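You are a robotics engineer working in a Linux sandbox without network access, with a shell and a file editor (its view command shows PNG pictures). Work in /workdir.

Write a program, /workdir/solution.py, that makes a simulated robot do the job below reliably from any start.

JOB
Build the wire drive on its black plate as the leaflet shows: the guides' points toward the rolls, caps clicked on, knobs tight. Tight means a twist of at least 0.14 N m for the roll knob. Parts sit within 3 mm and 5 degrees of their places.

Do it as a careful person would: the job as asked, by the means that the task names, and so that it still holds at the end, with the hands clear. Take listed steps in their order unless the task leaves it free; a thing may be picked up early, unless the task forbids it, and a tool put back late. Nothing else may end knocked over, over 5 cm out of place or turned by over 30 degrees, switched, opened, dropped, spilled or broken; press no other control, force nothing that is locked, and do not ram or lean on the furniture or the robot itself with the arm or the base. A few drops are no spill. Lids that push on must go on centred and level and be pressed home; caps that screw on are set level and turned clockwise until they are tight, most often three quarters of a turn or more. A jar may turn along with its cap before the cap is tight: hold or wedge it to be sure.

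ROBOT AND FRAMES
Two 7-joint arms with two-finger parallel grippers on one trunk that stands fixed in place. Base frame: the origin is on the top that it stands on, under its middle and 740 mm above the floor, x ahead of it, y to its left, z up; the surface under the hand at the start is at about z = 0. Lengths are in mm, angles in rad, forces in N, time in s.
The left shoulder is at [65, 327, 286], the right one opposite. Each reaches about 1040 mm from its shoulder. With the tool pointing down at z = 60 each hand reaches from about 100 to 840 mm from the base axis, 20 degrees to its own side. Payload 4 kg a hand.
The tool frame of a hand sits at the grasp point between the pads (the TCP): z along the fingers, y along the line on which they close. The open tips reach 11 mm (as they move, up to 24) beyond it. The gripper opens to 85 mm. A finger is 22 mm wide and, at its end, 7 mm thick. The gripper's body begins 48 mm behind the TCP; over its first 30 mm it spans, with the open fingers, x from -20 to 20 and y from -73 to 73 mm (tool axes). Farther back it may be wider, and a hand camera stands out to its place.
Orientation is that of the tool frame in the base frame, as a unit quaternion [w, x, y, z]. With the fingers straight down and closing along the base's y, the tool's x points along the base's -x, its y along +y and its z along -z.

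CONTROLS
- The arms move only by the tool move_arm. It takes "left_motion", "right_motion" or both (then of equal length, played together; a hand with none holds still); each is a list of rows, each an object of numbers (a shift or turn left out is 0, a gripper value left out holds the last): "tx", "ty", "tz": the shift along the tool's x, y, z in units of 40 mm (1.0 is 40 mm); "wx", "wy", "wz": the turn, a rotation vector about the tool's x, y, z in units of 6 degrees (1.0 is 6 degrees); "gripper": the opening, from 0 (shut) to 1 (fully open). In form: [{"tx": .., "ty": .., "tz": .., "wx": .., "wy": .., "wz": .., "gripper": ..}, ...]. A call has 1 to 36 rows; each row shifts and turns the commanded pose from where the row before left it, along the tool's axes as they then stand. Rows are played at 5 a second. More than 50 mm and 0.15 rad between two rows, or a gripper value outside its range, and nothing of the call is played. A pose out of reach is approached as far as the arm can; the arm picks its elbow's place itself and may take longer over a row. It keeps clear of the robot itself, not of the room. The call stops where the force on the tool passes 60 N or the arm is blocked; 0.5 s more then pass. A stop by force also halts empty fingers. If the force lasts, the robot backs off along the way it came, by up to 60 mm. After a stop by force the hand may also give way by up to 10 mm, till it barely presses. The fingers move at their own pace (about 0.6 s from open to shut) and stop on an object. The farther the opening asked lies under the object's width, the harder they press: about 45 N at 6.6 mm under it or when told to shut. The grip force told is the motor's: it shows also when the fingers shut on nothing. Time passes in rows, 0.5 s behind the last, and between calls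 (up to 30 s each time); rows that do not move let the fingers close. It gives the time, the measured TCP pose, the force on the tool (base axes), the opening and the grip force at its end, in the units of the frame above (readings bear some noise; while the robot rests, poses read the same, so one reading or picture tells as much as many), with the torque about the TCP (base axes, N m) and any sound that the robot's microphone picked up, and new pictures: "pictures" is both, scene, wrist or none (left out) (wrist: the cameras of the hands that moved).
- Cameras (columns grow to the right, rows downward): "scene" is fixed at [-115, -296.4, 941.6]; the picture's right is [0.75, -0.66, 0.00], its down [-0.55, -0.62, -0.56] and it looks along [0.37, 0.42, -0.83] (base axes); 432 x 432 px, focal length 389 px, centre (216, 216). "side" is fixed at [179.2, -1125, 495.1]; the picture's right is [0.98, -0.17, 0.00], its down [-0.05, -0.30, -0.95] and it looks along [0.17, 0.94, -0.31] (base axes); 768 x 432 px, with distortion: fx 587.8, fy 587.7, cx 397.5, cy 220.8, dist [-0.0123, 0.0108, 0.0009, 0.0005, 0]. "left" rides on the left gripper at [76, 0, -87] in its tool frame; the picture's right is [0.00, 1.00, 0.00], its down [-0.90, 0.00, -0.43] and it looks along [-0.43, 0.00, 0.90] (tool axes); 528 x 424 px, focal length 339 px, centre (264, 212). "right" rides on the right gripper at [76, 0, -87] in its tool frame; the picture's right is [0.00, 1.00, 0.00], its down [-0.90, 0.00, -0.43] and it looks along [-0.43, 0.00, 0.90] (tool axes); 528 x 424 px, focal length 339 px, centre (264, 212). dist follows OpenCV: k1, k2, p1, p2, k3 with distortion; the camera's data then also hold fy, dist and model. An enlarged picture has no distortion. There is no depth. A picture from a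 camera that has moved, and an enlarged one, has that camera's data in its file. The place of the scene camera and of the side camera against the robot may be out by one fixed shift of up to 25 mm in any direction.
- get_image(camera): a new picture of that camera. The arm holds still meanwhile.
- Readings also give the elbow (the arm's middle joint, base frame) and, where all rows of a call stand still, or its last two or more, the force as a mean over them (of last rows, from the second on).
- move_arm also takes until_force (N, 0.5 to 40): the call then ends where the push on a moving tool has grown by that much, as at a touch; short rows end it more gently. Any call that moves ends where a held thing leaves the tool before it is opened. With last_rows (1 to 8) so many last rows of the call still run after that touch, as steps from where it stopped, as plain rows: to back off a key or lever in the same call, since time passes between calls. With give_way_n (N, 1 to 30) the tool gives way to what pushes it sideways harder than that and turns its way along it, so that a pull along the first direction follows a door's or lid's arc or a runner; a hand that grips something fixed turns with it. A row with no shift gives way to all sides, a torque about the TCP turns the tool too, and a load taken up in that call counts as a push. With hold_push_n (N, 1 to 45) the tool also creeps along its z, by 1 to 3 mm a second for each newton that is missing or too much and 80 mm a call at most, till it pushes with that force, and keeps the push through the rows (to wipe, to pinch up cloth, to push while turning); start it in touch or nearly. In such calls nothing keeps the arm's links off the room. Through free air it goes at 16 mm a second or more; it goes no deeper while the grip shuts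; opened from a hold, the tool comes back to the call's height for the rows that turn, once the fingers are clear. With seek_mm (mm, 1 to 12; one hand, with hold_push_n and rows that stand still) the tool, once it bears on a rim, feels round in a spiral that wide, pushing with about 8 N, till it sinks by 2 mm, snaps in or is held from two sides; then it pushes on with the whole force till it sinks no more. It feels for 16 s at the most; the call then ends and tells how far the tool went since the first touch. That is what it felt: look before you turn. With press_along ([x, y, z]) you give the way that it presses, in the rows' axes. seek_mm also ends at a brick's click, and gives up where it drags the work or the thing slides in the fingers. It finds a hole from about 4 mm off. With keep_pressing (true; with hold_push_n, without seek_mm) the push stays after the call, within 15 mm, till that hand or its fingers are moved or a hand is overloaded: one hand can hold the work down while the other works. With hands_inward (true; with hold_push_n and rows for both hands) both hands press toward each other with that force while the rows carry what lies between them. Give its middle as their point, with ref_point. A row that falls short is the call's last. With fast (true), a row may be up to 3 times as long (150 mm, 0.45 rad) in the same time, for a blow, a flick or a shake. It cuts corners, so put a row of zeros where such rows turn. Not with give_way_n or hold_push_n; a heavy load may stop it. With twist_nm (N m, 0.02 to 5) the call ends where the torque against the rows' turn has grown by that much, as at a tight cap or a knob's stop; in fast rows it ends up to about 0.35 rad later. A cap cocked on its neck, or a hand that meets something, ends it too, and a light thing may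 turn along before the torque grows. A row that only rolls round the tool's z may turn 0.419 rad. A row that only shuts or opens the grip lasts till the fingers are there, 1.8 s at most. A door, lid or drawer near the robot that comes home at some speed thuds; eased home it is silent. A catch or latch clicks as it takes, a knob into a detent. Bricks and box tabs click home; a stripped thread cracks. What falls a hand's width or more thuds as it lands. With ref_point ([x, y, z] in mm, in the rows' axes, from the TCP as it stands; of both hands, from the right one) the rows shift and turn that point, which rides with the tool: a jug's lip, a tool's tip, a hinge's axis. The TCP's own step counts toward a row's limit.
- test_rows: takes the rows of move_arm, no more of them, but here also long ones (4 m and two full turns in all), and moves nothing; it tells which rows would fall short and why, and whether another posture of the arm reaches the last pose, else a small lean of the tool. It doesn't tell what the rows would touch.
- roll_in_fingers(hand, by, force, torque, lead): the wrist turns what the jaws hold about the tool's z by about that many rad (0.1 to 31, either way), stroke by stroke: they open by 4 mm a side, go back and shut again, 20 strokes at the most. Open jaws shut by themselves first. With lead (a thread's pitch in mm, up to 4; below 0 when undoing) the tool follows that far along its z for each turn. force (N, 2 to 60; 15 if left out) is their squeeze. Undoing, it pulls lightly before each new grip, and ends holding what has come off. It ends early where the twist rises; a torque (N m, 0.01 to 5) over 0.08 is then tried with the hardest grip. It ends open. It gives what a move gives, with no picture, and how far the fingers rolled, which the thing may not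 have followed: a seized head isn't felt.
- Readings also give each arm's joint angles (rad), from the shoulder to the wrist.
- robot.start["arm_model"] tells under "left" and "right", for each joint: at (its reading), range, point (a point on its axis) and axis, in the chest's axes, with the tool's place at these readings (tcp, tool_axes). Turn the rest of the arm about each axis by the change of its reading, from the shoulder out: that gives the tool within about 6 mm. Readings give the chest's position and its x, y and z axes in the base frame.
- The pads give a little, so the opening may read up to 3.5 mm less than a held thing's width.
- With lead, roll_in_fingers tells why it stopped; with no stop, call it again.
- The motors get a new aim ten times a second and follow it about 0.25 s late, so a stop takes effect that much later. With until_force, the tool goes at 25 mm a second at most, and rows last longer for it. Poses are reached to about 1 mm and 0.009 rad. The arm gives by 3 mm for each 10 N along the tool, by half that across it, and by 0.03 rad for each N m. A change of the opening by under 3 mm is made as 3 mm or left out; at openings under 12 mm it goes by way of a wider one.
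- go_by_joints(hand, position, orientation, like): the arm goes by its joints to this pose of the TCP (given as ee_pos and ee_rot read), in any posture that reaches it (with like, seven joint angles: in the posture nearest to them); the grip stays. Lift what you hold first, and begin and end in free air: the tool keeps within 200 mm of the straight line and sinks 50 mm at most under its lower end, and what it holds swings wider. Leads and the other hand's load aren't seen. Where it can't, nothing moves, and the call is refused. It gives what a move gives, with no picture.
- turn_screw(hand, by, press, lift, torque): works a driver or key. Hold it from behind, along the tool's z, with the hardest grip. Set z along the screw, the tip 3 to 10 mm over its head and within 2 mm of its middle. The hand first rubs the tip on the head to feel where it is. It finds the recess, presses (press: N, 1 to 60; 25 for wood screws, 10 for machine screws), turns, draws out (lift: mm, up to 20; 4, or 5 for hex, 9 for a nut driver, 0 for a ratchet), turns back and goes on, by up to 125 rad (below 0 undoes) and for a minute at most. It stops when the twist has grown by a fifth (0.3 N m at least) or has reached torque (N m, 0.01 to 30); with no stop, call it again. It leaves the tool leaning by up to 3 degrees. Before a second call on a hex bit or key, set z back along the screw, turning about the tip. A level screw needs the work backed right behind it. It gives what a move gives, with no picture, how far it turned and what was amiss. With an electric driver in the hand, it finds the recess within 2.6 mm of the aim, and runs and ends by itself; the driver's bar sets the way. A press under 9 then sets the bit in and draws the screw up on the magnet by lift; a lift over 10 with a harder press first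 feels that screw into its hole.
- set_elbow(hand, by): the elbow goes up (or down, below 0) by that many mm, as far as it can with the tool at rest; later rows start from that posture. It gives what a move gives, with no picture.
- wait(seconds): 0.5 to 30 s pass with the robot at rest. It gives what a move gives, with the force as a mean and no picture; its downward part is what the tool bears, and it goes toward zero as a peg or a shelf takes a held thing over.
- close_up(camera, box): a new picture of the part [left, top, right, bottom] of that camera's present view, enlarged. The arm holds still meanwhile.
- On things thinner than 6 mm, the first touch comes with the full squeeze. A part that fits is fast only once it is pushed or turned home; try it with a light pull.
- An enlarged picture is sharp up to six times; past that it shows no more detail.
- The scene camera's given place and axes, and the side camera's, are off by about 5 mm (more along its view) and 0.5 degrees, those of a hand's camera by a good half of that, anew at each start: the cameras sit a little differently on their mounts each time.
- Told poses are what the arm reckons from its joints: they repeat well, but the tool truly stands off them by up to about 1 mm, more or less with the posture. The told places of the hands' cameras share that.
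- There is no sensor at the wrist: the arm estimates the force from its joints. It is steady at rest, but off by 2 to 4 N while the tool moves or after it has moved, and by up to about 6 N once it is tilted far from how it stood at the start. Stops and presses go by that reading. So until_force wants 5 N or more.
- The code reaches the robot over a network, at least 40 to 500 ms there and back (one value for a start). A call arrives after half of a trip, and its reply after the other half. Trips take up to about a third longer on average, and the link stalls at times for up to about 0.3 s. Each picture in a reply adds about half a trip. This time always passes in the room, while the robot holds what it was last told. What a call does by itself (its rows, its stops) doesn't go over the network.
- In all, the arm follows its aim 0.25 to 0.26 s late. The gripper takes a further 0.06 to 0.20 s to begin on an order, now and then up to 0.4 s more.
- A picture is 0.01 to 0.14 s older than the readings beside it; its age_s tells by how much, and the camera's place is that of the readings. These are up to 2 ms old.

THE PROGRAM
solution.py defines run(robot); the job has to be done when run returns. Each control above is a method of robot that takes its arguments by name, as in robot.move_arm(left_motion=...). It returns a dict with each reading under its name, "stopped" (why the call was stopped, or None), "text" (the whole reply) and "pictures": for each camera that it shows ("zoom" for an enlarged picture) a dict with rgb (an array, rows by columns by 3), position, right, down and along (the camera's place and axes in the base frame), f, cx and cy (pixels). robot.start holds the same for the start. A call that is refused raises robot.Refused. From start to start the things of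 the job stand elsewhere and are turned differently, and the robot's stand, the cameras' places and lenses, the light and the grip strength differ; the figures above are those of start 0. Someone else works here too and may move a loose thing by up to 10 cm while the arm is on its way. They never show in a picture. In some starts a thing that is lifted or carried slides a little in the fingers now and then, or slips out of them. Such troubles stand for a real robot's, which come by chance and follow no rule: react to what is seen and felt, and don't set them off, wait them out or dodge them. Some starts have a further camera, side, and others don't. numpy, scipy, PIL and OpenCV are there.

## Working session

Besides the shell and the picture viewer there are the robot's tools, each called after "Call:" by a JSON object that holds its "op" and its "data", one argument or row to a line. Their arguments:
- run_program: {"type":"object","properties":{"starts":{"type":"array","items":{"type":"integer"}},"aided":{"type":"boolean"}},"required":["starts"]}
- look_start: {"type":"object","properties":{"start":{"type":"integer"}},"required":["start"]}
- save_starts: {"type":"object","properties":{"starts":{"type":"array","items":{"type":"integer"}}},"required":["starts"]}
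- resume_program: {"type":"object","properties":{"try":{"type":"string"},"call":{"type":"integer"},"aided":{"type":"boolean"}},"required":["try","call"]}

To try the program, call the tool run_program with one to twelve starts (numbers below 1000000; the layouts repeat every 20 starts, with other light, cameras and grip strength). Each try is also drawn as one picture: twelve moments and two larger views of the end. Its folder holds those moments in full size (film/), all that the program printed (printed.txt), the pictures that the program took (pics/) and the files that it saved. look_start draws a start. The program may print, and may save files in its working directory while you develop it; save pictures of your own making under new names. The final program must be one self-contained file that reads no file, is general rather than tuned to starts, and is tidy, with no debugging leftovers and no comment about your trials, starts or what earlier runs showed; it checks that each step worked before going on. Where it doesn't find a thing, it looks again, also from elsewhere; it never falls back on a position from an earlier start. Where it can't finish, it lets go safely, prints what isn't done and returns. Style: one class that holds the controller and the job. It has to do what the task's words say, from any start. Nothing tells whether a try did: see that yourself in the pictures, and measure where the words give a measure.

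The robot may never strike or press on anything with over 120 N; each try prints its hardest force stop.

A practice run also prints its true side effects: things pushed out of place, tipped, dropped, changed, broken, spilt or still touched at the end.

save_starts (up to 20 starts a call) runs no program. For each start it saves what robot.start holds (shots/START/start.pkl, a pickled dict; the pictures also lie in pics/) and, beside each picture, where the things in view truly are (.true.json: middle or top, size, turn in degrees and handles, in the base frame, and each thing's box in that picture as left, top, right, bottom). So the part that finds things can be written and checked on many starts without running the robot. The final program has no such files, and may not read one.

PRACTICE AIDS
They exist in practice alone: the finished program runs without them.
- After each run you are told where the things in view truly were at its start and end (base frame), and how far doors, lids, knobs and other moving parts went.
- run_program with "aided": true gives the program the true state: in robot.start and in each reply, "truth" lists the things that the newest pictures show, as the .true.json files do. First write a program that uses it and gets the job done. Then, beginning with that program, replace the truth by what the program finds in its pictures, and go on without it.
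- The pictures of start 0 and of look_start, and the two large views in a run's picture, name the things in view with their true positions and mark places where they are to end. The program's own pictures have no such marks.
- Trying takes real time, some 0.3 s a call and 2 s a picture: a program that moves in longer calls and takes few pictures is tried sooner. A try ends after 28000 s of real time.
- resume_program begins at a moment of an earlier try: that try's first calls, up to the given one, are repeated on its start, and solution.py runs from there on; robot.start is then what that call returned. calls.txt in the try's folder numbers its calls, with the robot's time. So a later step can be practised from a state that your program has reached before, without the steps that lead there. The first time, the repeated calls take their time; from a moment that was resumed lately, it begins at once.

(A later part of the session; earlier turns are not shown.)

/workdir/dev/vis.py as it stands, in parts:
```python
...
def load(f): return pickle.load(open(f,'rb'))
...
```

```bash
cd /workdir; cat dev/build.sh; echo ------; ls dev data runs; echo -----; cat dev/replay.py; echo -----; cat dev/vis.py; echo ----; cat dev/harness.py 2>/dev/null
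```

```text
#!/bin/bash
# dev/build.sh [final | extra-file]
cd /workdir
cat src/a_head.py src/b_vision.py src/c_job.py > solution.py
if [ "$1" != final ]; then cat dev/harness.py $1 >> solution.py; fi
python3 -m py_compile solution.py && wc -l solution.py
------
data:
fits_012.pkl
views_011.pkl

dev:
base.py
build.sh
det.py
fitplate0.py
fitplate0b.py
fitplate1.py
geo.py
harness.py
m1.png
m2.png
mont.py
overlay.py
p0.npz
p1.npz
p1_0.npz
p1_1.npz
p1_2.npz
p1_3.npz
replay.py
vis.py

runs:
002_start0
003_start0
004_start0
005_start0
006_start0
007_start0
008_start19
009_start19
010_start0
011_start0
012_start0
-----
"""python -i / exec: replay(run_dir) runs the present source against recorded replies"""
import sys,pickle,json,time,glob,os; sys.path.insert(0,'/workdir/dev')
import cv2, numpy as np
class End(BaseException): pass
class Refused(Exception): pass
def unpack(rep):
    rep=dict(rep); rep['pictures']={k:{**p,'rgb':cv2.imdecode(p['rgb'],1)} for k,p in rep['pictures'].items()}; return rep
class Fake:
    Refused=Refused
    def __init__(s,rec,upto): s.rec=rec; s.i=0; s.upto=upto; s.start=unpack(rec[0][2])
    def __getattr__(s,name):
        def call(**kw):
            s.i+=1
            if s.i>=len(s.rec) or s.i>s.upto: raise End('end')
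            n,k,rep=s.rec[s.i]
            if n!=name or set(k)!=set(kw): raise End(f'diverged at {s.i}: {n} {list(k)} vs {name} {list(kw)}')
            if isinstance(rep,str): raise Refused(rep)
            return unpack(rep)
        return call
def replay(d,upto=1e9,own=True):
    d=d if os.path.isdir(str(d)) else glob.glob(f'/workdir/runs/{int(d):03d}_*')[0]
    src=open(d+'/solution.py').read() if own else ''.join(open('/workdir/'+f).read() for f in('src/a_head.py','src/b_vision.py','src/c_job.py','dev/harness.py'))
    G={'_REPLAY':True,'__name__':'sol'}; exec(compile(src,'sol','exec'),G); G['_pack']=lambda r:None
    try: G['run'](Fake(pickle.load(open(d+'/rec.pkl','rb')),upto))
    except End as e: print('replay:',e)
    return G
def views_of(run,upto=1e9):
    """replays and gives every view that went into take_stock, with the builder's state then"""
    d=run if os.path.isdir(str(run)) else glob.glob(f'/workdir/runs/{int(run):03d}_*')[0]
    G={'_REPLAY':True,'__name__':'sol'}; exec(compile(open(d+'/solution.py').read(),'sol','exec'),G); G['_pack']=lambda r:None
    out=[]; C=G['WireDriveBuilder']; f=C.take_stock
    def g(self,view):
        f(self,view); out.append(dict(n=G['_ST']['n'],view={k:v for k,v in vars(view).items() if k not in('colours','hidden')},plate=self.plate.copy(),leaflet=self.leaflet.copy(),built=len(self.built),held=self.hold is not None,hand=self.hand,cal=bool(self.mount[self.hand].any())))
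    C.take_stock=g
    import io,contextlib
    with contextlib.redirect_stdout(io.StringIO()):
        try: G['run'](Fake(pickle.load(open(d+'/rec.pkl','rb')),upto))
        except End: pass
    return out,G
-----
import sys,pickle,json,time,glob,os; sys.path.insert(0,'/workdir/dev')
from functools import partial
exec(open('/workdir/src/a_head.py').read()+open('/workdir/src/b_vision.py').read())
from mont import montage
np.set_printoptions(suppress=True,precision=2,linewidth=170)
CAMERA_AT, CAMERA_PITCH = np.array([76.4, 0.0, -86.8]), 25.45
NAME={'plain feed roll':'plain roll','grooved feed roll':'grooved roll','inlet wire guide':'inlet guide','middle wire guide':'middle guide','outlet wire guide':'outlet guide','axle cap':'cap','roll knob':'knob','drive gear':'drive gear','roll gear':'roll gear'}
def load(f): return pickle.load(open(f,'rb'))
def mk(p,opening=85,mount=np.zeros(6)):
    U,_,V=np.linalg.svd(np.array([p['right'],p['down'],p['along']],float).T)
    v=SimpleNamespace(rgb=p['rgb'],origin=np.array(p['position'],float),axes=U@V,f=p['f'],centre=np.array([p['cx'],p['cy']]))
    cam=turned('y',-CAMERA_PITCH)@turned('z',90); R=v.axes@cam.T; at=v.origin-R@CAMERA_AT
    v=remounted(v,np.array(mount,float))
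    v.fingers=shadow_of(v,*[b@R.T+at for b in finger_solids(opening)]); v.colours=colour_masks(v); v.hidden=v.fingers.copy()
    return v
def paint(v):
    o=np.zeros_like(v.rgb)
    for k,c in dict(table=(90,110,130),brass=(0,120,180),grey=(200,200,200),green=(0,255,0),blue=(255,0,0),red=(0,0,255),orange=(0,128,255),yellow=(0,255,255)).items(): o[getattr(v.colours,k)]=c
    o[v.hidden]//=2
    return o
def truth(s): return [(NAME[t['name']],np.array([*t['centre'][:2],0.]),t['yaw']) for t in json.load(open(f'/workdir/shots/{s%20}/pics/000_scene.true.json'))['things']]
def overlay(v,model,pose,mount=None):
    o=np.ascontiguousarray(v.rgb[...,::-1]).copy()
    if mount is not None: v=remounted(v,mount)
    px,_=traced(v,edge_points(v,model,pose),pose)
    for p in px:
        if abs(p).max()<5000: cv2.circle(o,tuple(np.round((p-.5)*8).astype(int)),10,(255,0,255),-1,cv2.LINE_AA,3)
    return o
def outline(im,mask,c=(0,255,0)):
    im=np.ascontiguousarray(im).copy()
    cv2.drawContours(im,cv2.findContours(mask.astype(np.uint8),cv2.RETR_LIST,cv2.CHAIN_APPROX_NONE)[0],-1,c,1); return im
----


# ---- DEV HARNESS
import pickle as _pk, time as _tm, traceback as _tb, os as _os
np.set_printoptions(suppress=True, precision=2, linewidth=200)
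_LOG = []; _REC = []; _FITS = []; _ST = dict(depth=0, n=0, t=0.0)
def _log(*a): _LOG.append(f"{_ST['n']:4d} {_ST['t']:6.1f} " + '  ' * _ST['depth'] + ' '.join(_fmt(x) for x in a))
def _fmt(x):
    if isinstance(x, Place): return x.name
    if isinstance(x, Pose): return f"P({x.at[0]:.1f},{x.at[1]:.1f},{x.at[2]:.1f},y{x.yaw:.1f},l{x.lean:.1f})"
    if isinstance(x, Hold): return f"H({x.name},{x.foot},l{x.lean:.1f},t{x.twist:.1f},w{x.width})"
    if isinstance(x, SimpleNamespace): return 'view' if hasattr(x, 'rgb') else f"<{x.name} {x.foot[:2].round(1)}>"
    if isinstance(x, (float, np.floating)): return f"{x:.2f}"
    if isinstance(x, (list, tuple)): return '[' + ' '.join(_fmt(y) for y in x[:20]) + ']'
    return str(x)
class _Spy:
    def __init__(s, r): s._r = r; s.start = r.start; s.Refused = r.Refused; _REC.append(('start', {}, _pack(r.start)))
    def __getattr__(s, name):
        def call(**kw):
            try: rep = getattr(s._r, name)(**kw)
            except s.Refused as e:
                _REC.append((name, kw, str(e))); _log('REFUSED', name, e); raise
            _ST['n'] += 1; _ST['t'] = rep.get('t', _ST['t']); _REC.append((name, kw, _pack(rep)))
            h = kw.get('hand') or kw.get('camera') or ('left' if 'left_motion' in kw else 'right')
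            if h + '_ee_pos' in rep:
                o = {k: v for k, v in kw.items() if not k.endswith('motion') and k != 'hand'}
                rows = kw.get(h + '_motion', [])
                extra = {k: v for k, v in rep.items() if not k.startswith(('left_', 'right_', 'chest', 'left joints', 'right joints')) and k not in ('text', 't', 'pictures', 'truth') and v is not None}
                _log('>', name[:4], h[0], len(rows), '' if name == 'go_by_joints' else o or '', str(rep[h + '_ee_pos']).replace(',', ''), 'F', str(rep[h + '_wrist_force']).replace(',', ''), 'w', str(rep[h + '_width']), 'j', ' '.join(f'{x:.1f}' for x in rep[h + '_joint angles']), extra or '')
                if name == 'roll_in_fingers' or 'seek_mm' in kw: _log('  TEXT', [l for l in rep['text'].split('\n') if not l.startswith(('left_', 'right_', 'chest', 'left joints', 'right joints'))])
            elif name == 'test_rows': _log('> test', rep['text'][:200])
            else: _log('>', name)
            return rep
        return call
def _pack(rep):
    rep = dict(rep)
    rep['pictures'] = {k: {**p, 'rgb': cv2.imencode('.png', p['rgb'], [cv2.IMWRITE_PNG_COMPRESSION, 1])[1]} for k, p in (rep.get('pictures') or {}).items()}
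    return rep
def _wrap(name, after=None):
    f = getattr(WireDriveBuilder, name)
    def g(self, *a, **k):
        _log(name.upper(), *a); _ST['depth'] += 1
        try:
            r = f(self, *a, **k)
            if after: _log('=', after(self, r))
            return r
        except RuntimeError as e:
            _log('!!', e); raise
        finally: _ST['depth'] -= 1
    setattr(WireDriveBuilder, name, g)
for _n, _a in dict(survey=lambda s, r: [s.plate, s.leaflet, s.loose], calibrate=lambda s, r: [s.plate, s.mount[s.hand][:3], s.mount[s.hand][3:] * 1000],
                   pick=lambda s, r: s.hold, inspect=lambda s, r: r, grip=lambda s, r: r, search=lambda s, r: s.loose, travel=None, look_round=None,
                   measure_hold=lambda s, r: s.hold, locate_plate=lambda s, r: r - s.plate, fit=None, push_home=None, screw_down=None, put_down=None,
                   install=None, recover=None, confirm=lambda s, r: r, right_part=None, turn_over=None, forget=None).items():
    if hasattr(WireDriveBuilder, _n): _wrap(_n, _a)
_fit_edges = fit_edges
def fit_edges(views, model, guess, spread, reaches, blur):
    state, share = _fit_edges(views, model, guess, spread, reaches, blur)
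    name = model.args[0] if hasattr(model, 'args') else 'plate'
    _log('fit_edges', name, state[:6], 'd', state[:len(guess)][:6] - np.array(guess)[:6], 'share', share)
    _FITS.append(dict(n=_ST['n'], name=name, views=views, state=state, share=share, guess=guess, spread=spread))
    return state, share
def run(robot):
    t0 = _tm.process_time()
    try:
        b = WireDriveBuilder(_Spy(robot)); globals()['_B'] = b
        exec(globals().get('_MAIN', 'b.build()'))
    except Exception:
        _LOG.append(_tb.format_exc()); print(_tb.format_exc()[-600:])
    if not globals().get('_REPLAY'):
        open('log.txt', 'w').write('\n'.join(_LOG) + '\n'); _pk.dump(_REC, open('rec.pkl', 'wb'))
    print('calls', _ST['n'], 't', _ST['t'], 'cpu', round(_tm.process_time() - t0), 'troubles', [l.split('!!')[1] for l in _LOG if '!!' in l][:8])
```

```bash
cd /workdir; ls runs/012*; ls runs/012*/film; cat runs/012*/log.txt | head -150
```

```text
calls.txt
film
film.png
log.txt
pics
printed.txt
rec.pkl
solution.py
00_0s.png
01_43s.png
02_87s.png
03_113s.png
04_160s.png
05_223s.png
06_311s.png
07_430s.png
08_595s.png
09_745s.png
10_943s.png
11_1075s.png
   0    0.0 SURVEY
   1    1.5   > move l 4  [418.3 346.9 381.6] F [0.3 -0.9 -0.3] w 85.0 j 2.1 -0.7 1.2 1.5 0.7 1.8 2.4 
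   2   10.0   > go_b l 0  [249.8 540.2 344.9] F [0.5 -1.2 -0.8] w 85.0 j -0.8 -0.1 0.0 1.8 0.0 1.4 0.8 
   3   11.6   > move r 4  [450.4 -91.5 370.5] F [1.0 1.3 -0.4] w 85.0 j 0.2 0.4 -0.5 1.2 0.2 1.6 2.4 
   4   17.1   > go_b r 0  [249.7 -540.4 345.3] F [0.7 1.0 -0.7] w 85.0 j -1.0 -0.1 -0.1 1.8 -0.0 1.4 0.9 
   5   19.1   > go_b r 0  [270.7 -450.4 348.9] F [1.1 -0.2 -0.9] w 85.0 j -1.0 -0.4 0.0 2.1 -0.4 1.2 1.1 
   6   20.2   > move r 2  [270.8 -450.7 348.5] F [0.9 -0.3 -0.9] w 85.0 j -1.0 -0.4 0.0 2.1 -0.4 1.2 1.1 
   7   20.2   > get_image
   8   23.3   > go_b r 0  [499.9 -400.8 348.6] F [0.5 -0.4 0.6] w 85.0 j -0.7 0.2 -0.3 1.6 -0.4 1.2 1.3 
   9   24.4   > move r 2  [499.9 -400.7 348.6] F [1.1 -0.3 0.5] w 85.0 j -0.7 0.2 -0.3 1.6 -0.4 1.2 1.3 
  10   24.4   > get_image
  11   27.9   > go_b r 0  [400.2 -29.4 348.7] F [1.7 1.4 1.0] w 85.0 j 0.2 0.2 -0.4 1.6 -0.3 1.1 1.2 
  12   29.1   > move r 2  [400.7 -29.9 348.9] F [1.8 1.3 1.0] w 85.0 j 0.2 0.2 -0.4 1.6 -0.3 1.1 1.2 
  13   29.1   > get_image
  14   31.7   > go_b r 0  [250.3 -160.0 349.5] F [1.5 1.1 -0.2] w 85.0 j 0.2 -0.3 -0.0 2.0 -0.5 1.3 1.5 
  15   32.8   > move r 2  [250.6 -159.7 349.4] F [1.5 1.1 -0.4] w 85.0 j 0.2 -0.3 -0.0 2.0 -0.5 1.3 1.5 
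  16   32.8   > get_image
  17   37.0   > go_b r 0  [250.0 -540.2 345.4] F [0.4 0.6 -0.8] w 85.0 j -0.9 -0.1 -0.1 1.8 -0.0 1.4 0.8 
  18   39.0   > go_b l 0  [271.3 449.1 349.4] F [2.4 -0.2 -0.1] w 85.0 j -1.0 -0.4 0.0 2.1 -0.4 1.2 1.1 
  19   40.2   > move l 2  [271.3 449.3 349.2] F [2.5 -0.1 0.1] w 85.0 j -1.0 -0.4 0.0 2.1 -0.4 1.2 1.1 
  20   40.2   > get_image
  21   43.2   > go_b l 0  [500.1 399.6 349.2] F [1.6 -0.6 -0.1] w 85.0 j -0.7 0.2 -0.3 1.6 -0.4 1.2 1.3 
  22   44.4   > move l 2  [499.7 399.8 349.3] F [1.5 -0.8 -0.1] w 85.0 j -0.7 0.2 -0.3 1.6 -0.4 1.2 1.3 
  23   44.4   > get_image
  24   47.9   > go_b l 0  [398.6 27.9 349.1] F [0.5 0.6 -1.4] w 85.0 j 0.2 0.2 -0.4 1.6 -0.3 1.1 1.2 
  25   49.0   > move l 2  [399.0 28.4 349.1] F [0.6 0.9 -1.4] w 85.0 j 0.2 0.2 -0.4 1.6 -0.3 1.1 1.2 
  26   49.0   > get_image
  27   51.6   > go_b l 0  [249.1 158.5 349.5] F [2.4 -1.2 -2.0] w 85.0 j 0.1 -0.3 -0.0 2.0 -0.5 1.3 1.5 
  28   52.9   > move l 2  [249.3 158.2 349.4] F [2.6 -0.7 -2.4] w 85.0 j 0.1 -0.3 -0.0 2.0 -0.5 1.3 1.5 
  29   52.9   > get_image
  29   52.9   CALIBRATE
  29   52.9     TRAVEL P(412.8,68.2,210.0,y45.0,l0.0)
  30   56.9       > go_b l 0  [412.8 68.1 345.3] F [0.0 -0.5 -1.4] w 85.0 j 0.8 0.3 0.2 1.4 -0.1 1.5 1.8 
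  31   58.9       > move l 6  [412.8 68.1 209.7] F [0.9 -2.3 0.5] w 85.0 j 0.8 0.4 0.2 1.7 -0.1 1.1 1.8 
  32   60.1     > wait r 0 {'seconds': 0.5} [250.1 -539.9 345.3] F [0.4 0.6 -0.9] w 85.0 j -0.9 -0.1 -0.1 1.8 -0.0 1.4 0.8 
  33   60.1     > get_image
  33   60.1     TRAVEL P(339.2,68.2,210.0,y135.0,l0.0)
  34   64.4       > move l 15  [339.1 68.6 210.1] F [1.9 -1.2 -0.6] w 85.0 j 1.2 0.3 0.5 1.9 -0.2 1.0 0.2 
  35   65.6     > wait r 0 {'seconds': 0.5} [250.1 -539.8 345.3] F [0.4 0.5 -0.7] w 85.0 j -0.9 -0.1 -0.1 1.8 -0.0 1.4 0.8 
  36   65.6     > get_image
  36   65.6     TRAVEL P(339.2,107.8,210.0,y225.0,l0.0)
  37   69.9       > move l 15  [339.2 107.7 209.8] F [0.1 -1.5 0.1] w 85.0 j 1.4 0.3 0.9 2.0 -0.3 1.0 -1.2 
  38   71.1     > wait r 0 {'seconds': 0.5} [250.1 -539.8 345.3] F [0.5 0.5 -0.7] w 85.0 j -0.9 -0.1 -0.1 1.8 -0.0 1.4 0.8 
  39   71.1     > get_image
  39   71.1     fit_edges plate [375.7   89.48  50.   -90.32   0.     0.  ] d [-0.3   1.48  0.   -0.32] share 0.84
  39   71.1     = [[375.7   89.48  50.   -90.32] [0.05 1.14 0.01] [-4.69  1.88 -0.11]]
  40   73.8   > move l 6  [339.4 107.2 345.4] F [1.3 0.0 -0.7] w 85.0 j 1.5 0.1 0.9 1.6 -0.1 1.4 -1.3 
  41   80.9   > go_b l 0  [250.2 540.1 344.5] F [0.2 -1.4 -1.4] w 85.0 j -0.9 -0.1 -0.1 1.8 -0.0 1.4 0.8 
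  41   80.9   CALIBRATE
  41   80.9     TRAVEL P(355.7,52.8,210.0,y-45.3,l0.0)
  42   87.0       > go_b r 0  [355.3 52.9 345.1] F [0.3 0.8 -0.8] w 85.0 j 1.0 0.4 0.2 1.2 -0.1 1.5 1.5 
  43   88.9       > move r 6  [357.0 53.0 209.7] F [0.6 0.7 0.3] w 85.0 j 1.0 0.5 0.2 1.5 -0.1 1.1 1.5 
  44   90.2     > wait r 0 {'seconds': 0.5} [357.1 53.1 209.9] F [0.6 0.7 0.3] w 85.0 j 1.0 0.5 0.2 1.5 -0.1 1.1 1.5 
  45   90.2     > get_image
  45   90.2     TRAVEL P(395.3,52.6,210.0,y-135.3,l0.0)
  46   94.4       > move r 15  [395.3 52.2 209.6] F [1.0 1.0 -1.2] w 85.0 j 1.2 0.6 0.6 1.4 -0.3 1.2 0.2 
  47   95.7     > wait r 0 {'seconds': 0.5} [395.3 52.2 209.7] F [1.0 1.0 -1.2] w 85.0 j 1.2 0.6 0.6 1.4 -0.3 1.2 0.2 
  48   95.7     > get_image
  48   95.7     TRAVEL P(395.7,126.1,210.0,y-225.3,l0.0)
  49   99.9       > move r 15  [395.5 126.3 210.2] F [1.3 1.4 -0.4] w 85.0 j 1.4 0.8 0.9 1.2 -0.6 1.4 -1.3 
  50  101.2     > wait r 0 {'seconds': 0.5} [395.6 126.2 210.3] F [1.3 1.4 -0.4] w 85.0 j 1.4 0.8 0.9 1.2 -0.6 1.4 -1.3 
  51  101.2     > get_image
  51  101.2     fit_edges plate [375.97  90.01  50.   -89.98   0.     0.  ] d [0.27 0.53 0.   0.35] share 0.92
  51  101.2     = [[375.97  90.01  50.   -89.98] [ 2.71 -0.52  4.12] [7.1  4.56 1.29]]
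  51  101.2   = [[375.97  90.01  50.   -89.98] [506.   82.    0.  -87.5] [<roll gear [278.8 546.9]> <roll gear [380.6 409.8]> <middle guide [555.  386.2]> <roll gear [454.9 216.6]> <outlet guide [231.7 143. ]> <inlet guide [274.3 314.2]> <roll gear [152.2 138.6]> <plain roll [ 552.8 -203.6]> <plain roll [ 137.5 -215. ]> <grooved roll [ 421.9 -119.8]> <grooved roll [113.8 -76. ]> <cap [353.5 -85.7]> <cap [ 399.7 -231.7]> <knob [ 289.8 -129.1]> <cap [188.7 -40.2]> <drive gear [203.3  44.8]> <knob [ 409.3 -313.4]>]]
  51  101.2 INSTALL drive gear
  51  101.2   PICK drive gear
  52  104.7     > move r 1  [395.6 126.2 210.2] F [1.3 1.4 -0.3] w 32.0 j 1.4 0.8 0.9 1.2 -0.6 1.4 -1.3 
  52  104.7     TRAVEL P(203.3,44.8,106.2,y-225.0,l0.0)
  53  106.8       > set_ r 0 {'by': 200} [395.6 126.4 209.9] F [0.9 1.1 -0.6] w 32.0 j 1.1 0.7 0.3 1.2 -0.2 1.3 -1.6 {'right hand out of reach, approached as far as the arm can': 'row 1'}
  54  109.4       > move r 9  [203.1 44.5 106.7] F [0.6 0.7 -0.5] w 32.0 j 1.4 0.5 0.2 2.0 -0.2 0.7 -1.8 
  54  109.4     INSPECT <drive gear [203.3  44.8]>
  55  109.4       > get_image
  56  109.4       > close_up
  56  109.4       fit_edges drive gear [203.37  44.11   0.11  70.73   0.     0.  ] d [-0.32  0.31  0.11 -1.27  0.    0.  ] share 0.99
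  56  109.4       = True
  56  109.4     GRIP <drive gear [203.4  44.1]> P(203.4,44.1,36.2,y-225.0,l0.0) 21.80
  56  109.4       TRAVEL P(203.4,44.1,106.2,y-225.0,l0.0)
  57  111.9         > move r 3  [203.2 44.3 105.8] F [0.4 0.7 -0.9] w 32.0 j 1.4 0.5 0.2 2.0 -0.2 0.7 -1.8 
  58  113.3       > move r 3  [203.0 43.6 66.2] F [0.9 1.4 -0.4] w 32.0 j 1.3 0.6 0.2 2.0 -0.2 0.6 -1.8 
  59  115.6       > move r 3 {'until_force': 12} [203.9 44.3 36.2] F [0.3 0.5 0.9] w 32.0 j 1.3 0.6 0.2 2.0 -0.2 0.5 -1.8 
  60  116.9       > move r 1  [203.7 44.1 36.3] F [0.1 0.3 1.2] w 21.8 j 1.3 0.6 0.2 2.0 -0.2 0.5 -1.8 
  60  116.9       FORGET <drive gear [203.4  44.1]>
  61  118.5       > move r 4  [203.3 43.9 106.3] F [-0.6 0.4 -1.9] w 21.8 j 1.4 0.5 0.2 2.0 -0.2 0.7 -1.8 
  61  118.5       = True
  61  118.5     = H(drive gear,[-0.27  0.   36.3 ],l0.0,t295.7,w21.8)
  61  118.5   FIT drive gear
  61  118.5     TRAVEL P(342.4,89.9,144.3,y-205.7,l0.0)
  62  120.6       > move r 7  [342.6 89.9 144.4] F [0.3 0.0 -2.6] w 21.8 j 1.1 0.6 0.2 1.5 -0.1 1.0 -1.3 
  63  120.6     > get_image
  63  120.6     MEASURE_HOLD view
  64  120.6       > close_up
  64  120.6       fit_edges drive gear [343.61  89.55 109.29  89.01   0.23   0.43] d [ 0.68 -0.32  1.19 -0.84  0.23  0.43] share 0.99
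  64  120.6       = H(drive gear,[ 1.03 -0.27 35.11],l0.5,t-65.1,w21.8)
  64  120.6     LOCATE_PLATE view
  64  120.6       fit_edges plate [375.74  89.89  50.   -89.95   0.     0.  ] d [-0.23 -0.12  0.    0.03] share 0.97
  64  120.6       = [-0.23 -0.12  0.    0.03]
  65  122.9     > move r 3  [340.7 90.8 126.8] F [0.3 0.1 -2.8] w 21.8 j 1.1 0.6 0.2 1.6 -0.1 0.9 -1.3 
  66  124.3     > move r 3  [340.1 90.3 121.8] F [-0.3 0.3 -2.5] w 21.8 j 1.1 0.6 0.2 1.6 -0.1 0.9 -1.3 
  67  127.0     > move r 3 {'until_force': 8} [342.0 90.0 86.3] F [2.2 2.5 1.5] w 21.8 j 1.1 0.7 0.2 1.6 -0.1 0.8 -1.3 
  67  127.0     PUSH_HOME P(340.6,90.2,85.1,y-204.8,l0.5) drive gear
  68  129.3       > move r 8 {'hold_push_n': 12} [342.0 90.0 86.3] F [0.5 0.0 10.8] w 21.8 j 1.1 0.7 0.2 1.6 -0.1 0.8 -1.3 
  69  130.9       > move r 1  [341.9 89.6 86.3] F [0.2 1.2 -0.7] w 30.4 j 1.1 0.7 0.2 1.6 -0.1 0.8 -1.3 
  70  132.4     > move r 4  [341.0 89.5 142.0] F [0.3 0.9 -1.4] w 30.4 j 1.1 0.6 0.2 1.6 -0.1 1.0 -1.3 
  70  132.4 INSTALL front left gear
  70  132.4   PICK roll gear
  71  133.7     > move r 1  [341.0 89.5 141.8] F [0.3 0.9 -1.5] w 30.4 j 1.1 0.6 0.2 1.6 -0.1 1.0 -1.3 
  71  133.7     TRAVEL P(152.2,138.6,106.2,y-210.0,l0.0)
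  72  136.1       > move r 8  [152.0 139.2 106.7] F [1.4 1.0 -0.4] w 30.4 j 1.5 0.6 0.2 1.7 -0.1 0.8 -1.8 
  72  136.1     INSPECT <roll gear [152.2 138.6]>
  73  136.1       > get_image
  74  136.1       > close_up
  74  136.1       fit_edges roll gear [153.76 138.     0.12   0.     0.     0.  ] d [-0.28  0.09  0.12  0.    0.    0.  ] share 0.97
  74  136.1       fit_edges middle guide [159.78 131.78   0.01  66.67   0.     0.  ] d [-0.25 -0.14  0.01  0.67  0.    0.  ] share 0.61
  74  136.1       fit_edges knob [160.79 134.52  -0.05   0.     0.     0.  ] d [ 0.16  0.2  -0.05  0.    0.    0.  ] share 0.52
  74  136.1       = True
  74  136.1     GRIP <roll gear [153.8 138. ]> P(153.8,138.0,36.2,y-210.0,l0.0) 21.80
  74  136.1       TRAVEL P(153.8,138.0,106.2,y-210.0,l0.0)
  75  138.6         > move r 3  [154.1 138.0 105.9] F [1.4 1.0 -0.1] w 30.4 j 1.5 0.6 0.2 1.7 -0.1 0.8 -1.8 
  76  139.9       > move r 3  [153.5 138.4 66.2] F [1.5 0.8 -0.4] w 30.4 j 1.5 0.7 0.2 1.7 -0.2 0.7 -1.8 
  77  142.2       > move r 3 {'until_force': 12} [154.3 137.7 36.4] F [0.6 2.2 -0.5] w 30.4 j 1.5 0.7 0.1 1.7 -0.2 0.7 -1.7 
  78  143.5       > move r 1  [154.3 138.0 36.7] F [0.6 2.3 -0.5] w 21.4 j 1.5 0.7 0.1 1.7 -0.2 0.7 -1.7 
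  78  143.5       FORGET <roll gear [153.8 138. ]>
  79  145.1       > move r 4  [153.5 137.5 106.5] F [1.5 0.5 -2.2] w 21.4 j 1.5 0.6 0.2 1.7 -0.1 0.8 -1.8 
  79  145.1       = True
  79  145.1     = H(roll gear,[-0.53  0.   36.7 ],l0.1,t210.0,w21.4)
  79  145.1   FIT front left gear
  79  145.1     TRAVEL P(374.0,125.1,144.7,y-165.0,l0.1)
  80  147.7       > move r 9  [374.7 125.1 143.5] F [0.5 1.9 -2.7] w 21.4 j 0.9 0.7 -0.0 1.4 0.0 1.1 -0.7 
  81  147.7     > get_image
  81  147.7     MEASURE_HOLD view
  82  147.7       > close_up
  82  147.7       fit_edges roll gear [373.93 125.29 106.67  44.82   0.03  -0.06] d [-0.3   0.09 -0.13  0.    0.01  0.02] share 0.88
  82  147.7       = H(roll gear,[-0.8  -0.17 36.83],l0.1,t-150.0,w21.4)
  82  147.7     LOCATE_PLATE view
  82  147.7       fit_edges plate [376.14  89.97  50.   -89.97   0.     0.  ] d [ 0.17 -0.04  0.    0.  ] share 0.89
  82  147.7       = [ 0.17 -0.04  0.    0.  ]
  83  149.9     > move r 3  [373.9 125.6 131.9] F [0.3 0.5 -1.9] w 21.4 j 1.0 0.7 -0.0 1.4 0.0 1.1 -0.7 
  84  151.3     > move r 3  [375.0 125.3 126.8] F [1.1 0.8 -1.3] w 21.4 j 0.9 0.7 -0.0 1.4 0.0 1.0 -0.7 
  85  154.1     > move r 4 {'until_force': 8} [374.1 125.2 86.5] F [0.6 1.1 -0.3] w 21.4 j 0.9 0.8 -0.0 1.4 0.0 0.9 -0.7 
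  85  154.1     PUSH_HOME P(374.4,125.0,86.8,y-165.0,l0.1) front left gear
  86  156.4       > move r 8 {'hold_push_n': 12} [374.2 125.2 86.5] F [-2.0 -2.9 11.5] w 21.4 j 0.9 0.8 -0.0 1.4 0.0 0.9 -0.7 
  87  158.0       > move r 1  [374.1 125.0 86.5] F [0.5 0.6 -0.5] w 29.6 j 0.9 0.8 -0.0 1.4 0.0 0.9 -0.7 
  88  159.5     > move r 4  [374.0 124.6 141.9] F [-0.9 1.7 -0.7] w 29.6 j 0.9 0.7 -0.0 1.4 0.0 1.1 -0.7 
  88  159.5 INSTALL front right gear
  88  159.5   PICK roll gear
  89  162.2     > move r 8  [373.3 124.7 344.4] F [0.5 1.0 -0.5] w 29.6 j 1.0 0.6 -0.0 0.9 0.0 1.6 -0.7 
  90  167.9     > go_b r 0  [250.2 -540.2 344.7] F [1.4 1.0 -0.8] w 29.6 j -1.0 -0.1 -0.1 1.8 -0.0 1.4 0.9 
  91  169.5     > move l 1  [250.3 540.1 344.4] F [0.2 -2.2 -0.8] w 31.6 j -0.9 -0.1 -0.1 1.8 -0.0 1.4 0.8 
  91  169.5     TRAVEL P(380.6,409.8,106.2,y75.0,l0.0)
```

```bash
cd /workdir; grep -n "INSTALL" runs/012*/log.txt; awk '/INSTALL inlet guide/,/INSTALL left cap/' runs/012*/log.txt | cut -c1-220; cat runs/012*/printed.txt | tail -50
```

```text
66:  51  101.2 INSTALL drive gear
105:  70  132.4 INSTALL front left gear
145:  88  159.5 INSTALL front right gear
190: 110  203.0 INSTALL back left gear
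230: 128  235.3 INSTALL back right gear
270: 146  264.5 INSTALL left plain roll
308: 164  294.7 INSTALL right plain roll
349: 185  337.6 INSTALL left grooved roll
389: 204  369.8 INSTALL right grooved roll
433: 226  429.6 INSTALL inlet guide
474: 247  471.7 INSTALL middle guide
519: 269  528.4 INSTALL outlet guide
560: 290  574.0 INSTALL left cap
598: 308  600.4 INSTALL right cap
636: 326  628.5 INSTALL drive gear's cap
674: 344  654.9 INSTALL left knob
719: 364  858.5 INSTALL right knob
 226  429.6 INSTALL inlet guide
 226  429.6   PICK inlet guide
 227  432.0     > move l 8  [372.8 54.1 345.0] F [0.5 -0.6 0.5] w 47.6 j 1.1 0.2 0.5 1.5 -0.1 1.4 -0.1 
 228  437.9     > go_b l 0  [249.8 540.3 345.3] F [1.6 -1.0 -0.4] w 47.6 j -0.9 -0.1 -0.1 1.8 -0.0 1.4 0.8 
 229  439.3     > move r 1  [250.3 -540.1 344.9] F [1.5 0.8 0.7] w 25.7 j -0.9 -0.1 -0.0 1.8 -0.0 1.4 0.8 
 229  439.3     TRAVEL P(274.3,314.2,120.9,y-30.0,l0.0)
 230  445.7       > go_b r 0  [255.5 258.9 345.5] F [0.7 1.1 0.0] w 25.7 j 1.3 0.9 0.1 0.4 -0.0 1.9 1.4 
 231  448.3       > move r 9  [274.9 314.7 120.2] F [0.2 0.8 -0.5] w 25.7 j 1.3 1.1 0.1 0.7 -0.1 1.4 1.4 
 231  448.3     INSPECT <inlet guide [274.3 314.2]>
 232  448.3       > get_image
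 233  448.3       > close_up
 233  448.3       fit_edges inlet guide [275.61 316.95  -0.08  88.81   0.     0.  ] d [-0.11 -0.16 -0.08 -1.19  0.    0.  ] share 1.00
 233  448.3       = True
 233  448.3     GRIP <inlet guide [275.6 317. ]> P(275.6,317.0,50.9,y-1.2,l0.0) 18
 233  448.3       TRAVEL P(275.6,317.0,120.9,y-1.2,l0.0)
 234  451.4         > move r 6  [276.2 317.1 121.2] F [0.4 1.1 0.3] w 25.7 j 1.2 1.1 -0.0 0.6 0.0 1.4 1.9 
 235  453.0       > move r 4  [274.9 316.5 80.7] F [0.0 2.4 0.4] w 25.7 j 1.2 1.1 -0.0 0.7 0.0 1.3 1.9 
 236  455.3       > move r 3 {'until_force': 12} [275.9 317.3 51.1] F [0.1 0.3 0.1] w 25.7 j 1.3 1.1 0.0 0.7 -0.0 1.3 1.9 
 237  456.6       > move r 1  [275.9 317.3 51.2] F [0.1 0.4 0.2] w 17.9 j 1.3 1.1 0.0 0.7 -0.0 1.3 1.9 
 237  456.6       FORGET <inlet guide [275.6 317. ]>
 238  458.2       > move r 4  [275.6 316.5 120.9] F [1.0 1.9 -1.4] w 17.9 j 1.2 1.1 0.0 0.7 -0.0 1.4 1.9 
 238  458.2       = True
 238  458.2     = H(inlet guide,[ 0.5 -0.  51.2],l-0.2,t90.0,w17.9)
 238  458.2   FIT inlet guide
 238  458.2     TRAVEL P(394.2,164.9,159.2,y0.0,l-0.2)
 239  460.5       > move r 8  [394.1 164.4 159.0] F [0.3 1.9 -0.5] w 17.9 j 1.0 0.8 -0.0 1.1 0.0 1.2 2.2 
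 240  460.5     > get_image
 240  460.5     MEASURE_HOLD view
 241  460.5       > close_up
 241  460.5       fit_edges inlet guide [394.63 164.52 107.48  90.22  -0.01   0.24] d [ 0.22  0.02 -0.32  0.34 -0.01  0.24] share 0.71
 241  460.5       = H(inlet guide,[-0.32  0.02 51.52],l-0.5,t90.3,w17.9)
 241  460.5     LOCATE_PLATE view
 241  460.5       fit_edges plate [376.    89.86  50.   -89.96   0.     0.  ] d [ 0.03 -0.15  0.    0.02] share 0.91
 241  460.5       = [ 0.03 -0.15  0.    0.02]
 242  462.8     > move r 3  [393.4 164.2 124.5] F [1.4 1.4 -1.8] w 17.9 j 1.0 0.8 -0.0 1.2 0.0 1.1 2.2 
 243  464.1     > move r 3  [392.6 165.2 118.9] F [0.0 1.7 -1.7] w 17.9 j 1.0 0.8 -0.0 1.2 0.0 1.1 2.1 
 244  466.0     > move r 3 {'until_force': 8} [393.6 165.3 101.2] F [0.0 1.4 0.5] w 17.9 j 1.0 0.9 -0.0 1.2 0.0 1.1 2.1 
 244  466.0     PUSH_HOME P(393.2,164.8,101.5,y-0.3,l-0.5) inlet guide
 245  468.3       > move r 8 {'hold_push_n': 12} [393.9 165.6 101.0] F [-2.2 -2.1 11.3] w 17.9 j 1.0 0.9 -0.0 1.2 0.0 1.1 2.1 
 246  470.1       > move r 1  [393.8 165.5 101.0] F [-0.2 1.5 0.7] w 25.7 j 1.0 0.9 -0.0 1.2 0.0 1.1 2.1 
 247  471.7     > move r 4  [394.4 164.9 155.6] F [0.6 2.4 0.0] w 25.7 j 1.0 0.8 -0.0 1.1 0.0 1.2 2.1 
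 247  471.7 INSTALL middle guide
 247  471.7   PICK middle guide
 248  474.0     > move r 7  [393.9 165.2 345.3] F [0.8 1.5 -0.4] w 25.7 j 1.0 0.7 -0.0 0.6 0.0 1.8 2.2 
 249  479.8     > go_b r 0  [250.0 -539.9 345.4] F [1.8 2.2 -1.6] w 25.7 j -1.0 -0.1 -0.1 1.8 -0.0 1.4 0.9 
 250  481.0     > move l 1  [250.0 540.3 345.4] F [0.6 -1.1 -0.9] w 21.4 j -0.9 -0.1 -0.1 1.8 -0.0 1.4 0.8 
 250  481.0     TRAVEL P(555.0,386.2,121.0,y75.0,l0.0)
 251  485.4       > go_b l 0  [554.9 385.9 344.5] F [0.2 -1.8 0.6] w 21.4 j 0.1 0.5 0.3 1.2 -0.1 1.5 2.1 
 252  487.8       > move l 8  [554.9 387.0 121.2] F [0.7 -1.0 -0.3] w 21.4 j 0.0 0.6 0.3 1.6 -0.2 0.9 2.1 
 252  487.8     INSPECT <middle guide [555.  386.2]>
 253  487.8       > get_image
 254  487.8       > close_up
 254  487.8       fit_edges roll gear [555.76 390.43   0.01   0.     0.     0.  ] d [ 0.08 -0.1   0.01  0.    0.    0.  ] share 0.31
 254  487.8       fit_edges middle guide [554.52 384.65   0.14  71.67   0.     0.  ] d [ 0.03  0.11  0.14 -0.33  0.    0.  ] share 1.00
 254  487.8       fit_edges knob [551.62 387.54  -0.02   0.     0.     0.  ] d [ 0.14  0.01 -0.02  0.    0.    0.  ] share 0.33
 254  487.8       = True
 254  487.8     GRIP <middle guide [554.5 384.6]> P(554.5,384.6,51.0,y71.7,l0.0) 12
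 254  487.8       TRAVEL P(554.5,384.6,121.0,y71.7,l0.0)
 255  490.2         > move l 3  [555.0 384.6 120.9] F [1.6 -1.0 0.7] w 21.4 j 0.0 0.6 0.2 1.6 -0.2 0.9 2.2 
 256  491.5       > move l 3  [554.3 385.1 81.1] F [0.8 -0.5 -0.5] w 21.4 j 0.0 0.7 0.2 1.6 -0.2 0.8 2.2 
 257  493.8       > move l 3 {'until_force': 12} [554.1 384.3 50.9] F [1.6 -1.9 0.1] w 21.4 j 0.0 0.8 0.2 1.7 -0.2 0.7 2.2 
 258  494.9       > move l 1  [554.2 384.3 51.1] F [1.8 -2.0 0.3] w 12.1 j 0.0 0.8 0.2 1.7 -0.2 0.7 2.2 
 258  494.9       FORGET <middle guide [554.5 384.6]>
 259  496.5       > move l 4  [554.6 384.2 120.9] F [1.3 -1.0 0.1] w 12.1 j 0.0 0.6 0.2 1.6 -0.2 0.9 2.2 
 259  496.5       = True
 259  496.5     = H(middle guide,[-0.49 -0.   51.1 ],l0.1,t0.0,w12.1)
 259  496.5   FIT middle guide
 259  496.5     TRAVEL P(394.0,89.6,159.1,y90.0,l0.1)
 260  500.7       > move l 17  [394.4 89.6 157.1] F [1.2 -1.1 0.2] w 12.1 j 0.8 0.4 0.2 1.9 -0.1 0.9 1.1 
 261  500.7     > get_image
 261  500.7     MEASURE_HOLD view
 262  500.7       > close_up
 262  500.7       fit_edges middle guide [395.08  89.91 105.85  84.8   -0.01   0.2 ] d [ 0.   -0.26 -0.15  0.8  -0.15  0.2 ] share 0.82
 262  500.7       = H(middle guide,[-0.23 -0.6  51.25],l-0.1,t-5.2,w12.1)
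 262  500.7     LOCATE_PLATE view
 262  500.7       fit_edges plate [375.51  89.49  50.   -90.2    0.     0.  ] d [-0.46 -0.52  0.   -0.22] share 0.94
 262  500.7       = [-0.46 -0.52  0.   -0.22]
 263  502.9     > move l 3  [393.6 89.0 124.4] F [1.7 -1.1 0.4] w 12.1 j 0.8 0.5 0.2 1.9 -0.2 0.8 1.0 
 264  504.2     > move l 3  [392.2 89.5 119.1] F [0.9 -2.2 0.4] w 12.1 j 0.8 0.5 0.2 1.9 -0.2 0.8 1.0 
 265  505.9     > move l 3 {'until_force': 8} [393.5 88.5 107.5] F [0.2 -1.5 1.1] w 12.1 j 0.8 0.5 0.2 1.9 -0.2 0.7 1.0 {'stopped': "stopped in row 2 (left hand): the force on the tool changed by as much as was asked; th
 265  505.9     PUSH_HOME P(392.9,89.1,101.2,y95.0,l-0.1) middle guide
 266  508.2       > move l 8 {'hold_push_n': 12} [393.7 88.4 105.7] F [-0.9 0.5 8.7] w 12.1 j 0.8 0.5 0.2 1.9 -0.2 0.7 1.0 
 267  525.2       > move l 4 {'hold_push_n': 15, 'seek_mm': 4} [391.7 89.6 101.2] F [13.4 2.0 6.0] w 12.1 j 0.8 0.5 0.2 2.0 -0.2 0.6 1.0 {'the left tool went since the first touch': [-1.9, 1.2, -4.0]}
 267  525.2         TEXT [t: 525.2 the left tool went since the first touch: [-1.9, 1.2, -4.0]]
 268  526.8       > move l 1  [391.7 89.6 101.2] F [1.2 -2.5 0.2] w 20.7 j 0.8 0.5 0.2 2.0 -0.2 0.6 1.0 
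 269  528.4     > move l 4  [384.8 88.1 159.9] F [0.7 0.1 -0.8] w 20.7 j 0.8 0.4 0.2 1.9 -0.1 0.9 1.0 
 269  528.4 INSTALL outlet guide
 269  528.4   PICK outlet guide
 270  530.6     > move l 7  [385.7 88.8 344.3] F [1.2 -0.5 0.6] w 20.7 j 0.8 0.2 0.2 1.5 -0.1 1.4 0.9 
 271  535.9     > go_b l 0  [249.8 539.8 345.1] F [2.2 -0.8 -0.1] w 20.7 j -0.8 -0.1 0.1 1.8 0.0 1.4 0.8 
 272  536.9     > move r 1  [250.1 -539.9 345.1] F [1.8 2.4 -1.5] w 25.7 j -1.0 -0.1 -0.1 1.8 -0.0 1.4 0.9 
 272  536.9     TRAVEL P(231.7,142.7,120.9,y-225.0,l0.0)
 273  545.6       > go_b r 0  [231.9 143.1 344.9] F [1.1 2.0 -0.1] w 25.7 j 1.5 0.5 0.5 1.1 -0.2 1.6 -1.8 
 274  547.9       > move r 8  [231.5 141.6 120.6] F [0.8 2.3 -1.1] w 25.7 j 1.5 0.7 0.4 1.6 -0.3 0.9 -1.7 
 274  547.9     INSPECT <outlet guide [231.7 142.7]>
 275  547.9       > get_image
 276  547.9       > close_up
 276  547.9       fit_edges outlet guide [231.79 142.51  -0.09   7.5    0.     0.  ] d [ 0.05 -0.19 -0.09  1.5   0.    0.  ] share 0.96
 276  547.9       = True
 276  547.9     GRIP <outlet guide [231.8 142.5]> P(231.8,142.5,50.9,y-172.5,l0.0) 16
 276  547.9       TRAVEL P(231.8,142.5,120.9,y-172.5,l0.0)
 277  551.7         > move r 10  [231.0 143.0 121.1] F [2.0 2.7 0.4] w 25.7 j 1.3 0.6 0.2 1.6 -0.1 0.9 -1.0 
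 278  553.2       > move r 4  [231.8 142.4 81.2] F [1.6 1.1 -0.4] w 25.7 j 1.3 0.7 0.2 1.6 -0.1 0.8 -1.0 
 279  555.6       > move r 3 {'until_force': 12} [232.1 142.5 50.1] F [0.9 1.3 0.4] w 25.7 j 1.3 0.8 0.1 1.6 -0.1 0.7 -1.0 
 280  556.9       > move r 1  [232.2 142.7 50.5] F [0.9 1.5 0.8] w 16.0 j 1.3 0.8 0.1 1.6 -0.1 0.7 -1.0 
 280  556.9       FORGET <outlet guide [231.8 142.5]>
 281  558.4       > move r 4  [232.3 141.9 121.3] F [1.6 1.8 -0.7] w 16.0 j 1.3 0.6 0.2 1.6 -0.1 0.9 -1.0 
 281  558.4       = True
 281  558.4     = H(outlet guide,[-0.64  0.   50.5 ],l0.2,t360.0,w16.0)
 281  558.4   FIT outlet guide
 281  558.4     TRAVEL P(394.0,15.6,158.5,y-90.0,l0.2)
 282  562.3       > move r 15  [394.0 16.2 159.3] F [1.7 2.4 -0.9] w 16.0 j 0.7 0.6 -0.2 1.6 0.1 1.0 0.7 
 283  562.3     > get_image
 283  562.3     MEASURE_HOLD view
 284  562.3       > close_up
 284  562.3       fit_edges outlet guide [394.07  15.26 108.11 -89.97   0.05   0.07] d [ 0.07  0.15 -0.69  0.03  0.11  0.07] share 0.69
 284  562.3       = H(outlet guide,[-1.09  0.07 51.19],l0.1,t0.0,w16.0)
 284  562.3     LOCATE_PLATE view
 284  562.3       fit_edges plate [375.44  89.96  50.   -90.01   0.     0.  ] d [-0.53 -0.05  0.   -0.03] share 1.00
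 284  562.3       = [-0.53 -0.05  0.   -0.03]
 285  564.6     > move r 3  [393.5 14.7 124.0] F [0.1 1.1 -0.6] w 16.0 j 0.7 0.6 -0.2 1.7 0.1 0.9 0.7 
 286  566.1     > move r 3  [393.5 17.0 119.6] F [0.2 1.3 -0.4] w 16.0 j 0.7 0.6 -0.2 1.7 0.1 0.9 0.6 
 287  568.0     > move r 3 {'until_force': 8} [393.5 15.7 100.6] F [0.3 0.6 2.7] w 16.0 j 0.7 0.6 -0.2 1.7 0.1 0.8 0.6 
 287  568.0     PUSH_HOME P(393.4,16.0,101.2,y-90.0,l0.1) outlet guide
 288  570.4       > move r 8 {'hold_push_n': 12} [393.7 16.0 100.5] F [-0.6 0.1 11.8] w 16.0 j 0.7 0.6 -0.2 1.7 0.1 0.8 0.6 
 289  572.4       > move r 1  [393.6 15.9 100.6] F [0.3 1.8 0.4] w 23.8 j 0.7 0.6 -0.2 1.7 0.1 0.8 0.6 
 290  574.0     > move r 4  [393.2 15.4 156.4] F [0.7 2.4 -0.1] w 23.8 j 0.7 0.6 -0.2 1.6 0.1 1.0 0.7 
 290  574.0 INSTALL left cap
calls 386 t 1074.4 cpu 24 troubles []
```

```bash
cd /workdir; ls start0 start0/pics shots/0/pics; python3 - <<'E'
import json
d=json.load(open('shots/0/pics/000_scene.true.json'))
print({k:v for k,v in d.items() if k!='things'})
for t in d['things']: print(t)
E
```

```text
shots/0/pics:
000_left.json
000_left.png
000_left.true.json
000_right.json
000_right.png
000_right.true.json
000_scene.json
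000_scene.png
000_scene.true.json
000_side.json
000_side.png
000_side.true.json

start0:
pics

start0/pics:
000_left.json
000_left.png
000_right.json
000_right.png
000_scene.json
000_scene.png
000_side.json
000_side.png
{'time_s': 0.0}
{'name': 'drive gear', 'centre': [203.0, 44.0, 12.0], 'size': [52.0, 52.0, 24.0], 'yaw': 70.0, 'tilt': 0, 'foot_top_z': [0.0, 24.0], 'box': [216, 261, 237, 281]}
{'name': 'roll gear', 'centre': [382.0, 409.0, 12.0], 'size': [40.0, 40.0, 24.0], 'yaw': -43.0, 'tilt': 0, 'foot_top_z': [0.0, 24.0], 'box': [186, 153, 200, 166]}
{'name': 'grooved feed roll', 'centre': [422.0, -119.0, 7.0], 'size': [40.0, 40.0, 13.0], 'yaw': 32.0, 'tilt': 0, 'foot_top_z': [0.0, 13.0], 'box': [321, 257, 337, 272]}
{'name': 'roll gear', 'centre': [280.0, 545.0, 12.0], 'size': [40.0, 40.0, 24.0], 'yaw': 132.0, 'tilt': 0, 'foot_top_z': [0.0, 24.0], 'box': [136, 145, 149, 157]}
{'name': 'grooved feed roll', 'centre': [114.0, -76.0, 7.0], 'size': [40.0, 40.0, 13.0], 'yaw': -138.0, 'tilt': 0, 'foot_top_z': [0.0, 13.0], 'box': [224, 318, 241, 336]}
{'name': 'roll gear', 'centre': [153.0, 138.0, 12.0], 'size': [40.0, 40.0, 24.0], 'yaw': 49.0, 'tilt': 0, 'foot_top_z': [0.0, 24.0], 'box': [182, 250, 198, 266]}
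{'name': 'plain feed roll', 'centre': [552.0, -204.0, 7.0], 'size': [40.0, 40.0, 13.0], 'yaw': 137.0, 'tilt': 0, 'foot_top_z': [0.0, 13.0], 'box': [377, 250, 394, 265]}
{'name': 'roll gear', 'centre': [456.0, 219.0, 12.0], 'size': [40.0, 40.0, 24.0], 'yaw': 84.0, 'tilt': 0, 'foot_top_z': [0.0, 24.0], 'box': [243, 176, 258, 188]}
{'name': 'plain feed roll', 'centre': [139.0, -216.0, 7.0], 'size': [40.0, 40.0, 13.0], 'yaw': 78.0, 'tilt': 0, 'foot_top_z': [0.0, 13.0], 'box': [272, 356, 290, 375]}
{'name': 'inlet wire guide', 'centre': [276.0, 319.0, 21.0], 'size': [44.0, 16.0, 42.0], 'yaw': 89.0, 'tilt': 0, 'foot_top_z': [0.0, 42.0], 'box': [180, 184, 190, 198]}
{'name': 'middle wire guide', 'centre': [555.0, 386.0, 21.0], 'size': [38.0, 12.0, 42.0], 'yaw': 71.0, 'tilt': 0, 'foot_top_z': [0.0, 42.0], 'box': [235, 128, 240, 141]}
{'name': 'outlet wire guide', 'centre': [229.0, 142.0, 21.0], 'size': [44.0, 16.0, 42.0], 'yaw': -172.0, 'tilt': 0, 'foot_top_z': [0.0, 42.0], 'box': [205, 230, 217, 245]}
{'name': 'roll knob', 'centre': [290.0, -129.0, 14.0], 'size': [28.0, 28.0, 28.0], 'yaw': -48.0, 'tilt': 0, 'foot_top_z': [0.0, 28.0], 'box': [292, 290, 304, 304]}
{'name': 'roll knob', 'centre': [410.0, -314.0, 14.0], 'size': [28.0, 28.0, 28.0], 'yaw': 60.0, 'tilt': 0, 'foot_top_z': [0.0, 28.0]}
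{'name': 'axle cap', 'centre': [353.0, -86.0, 8.0], 'size': [27.0, 27.0, 15.0], 'yaw': -173.0, 'tilt': 0, 'foot_top_z': [0.0, 15.0], 'box': [297, 265, 308, 277]}
{'name': 'axle cap', 'centre': [189.0, -41.0, 8.0], 'size': [27.0, 27.0, 15.0], 'yaw': -24.0, 'tilt': 0, 'foot_top_z': [0.0, 15.0], 'box': [239, 291, 250, 303]}
```

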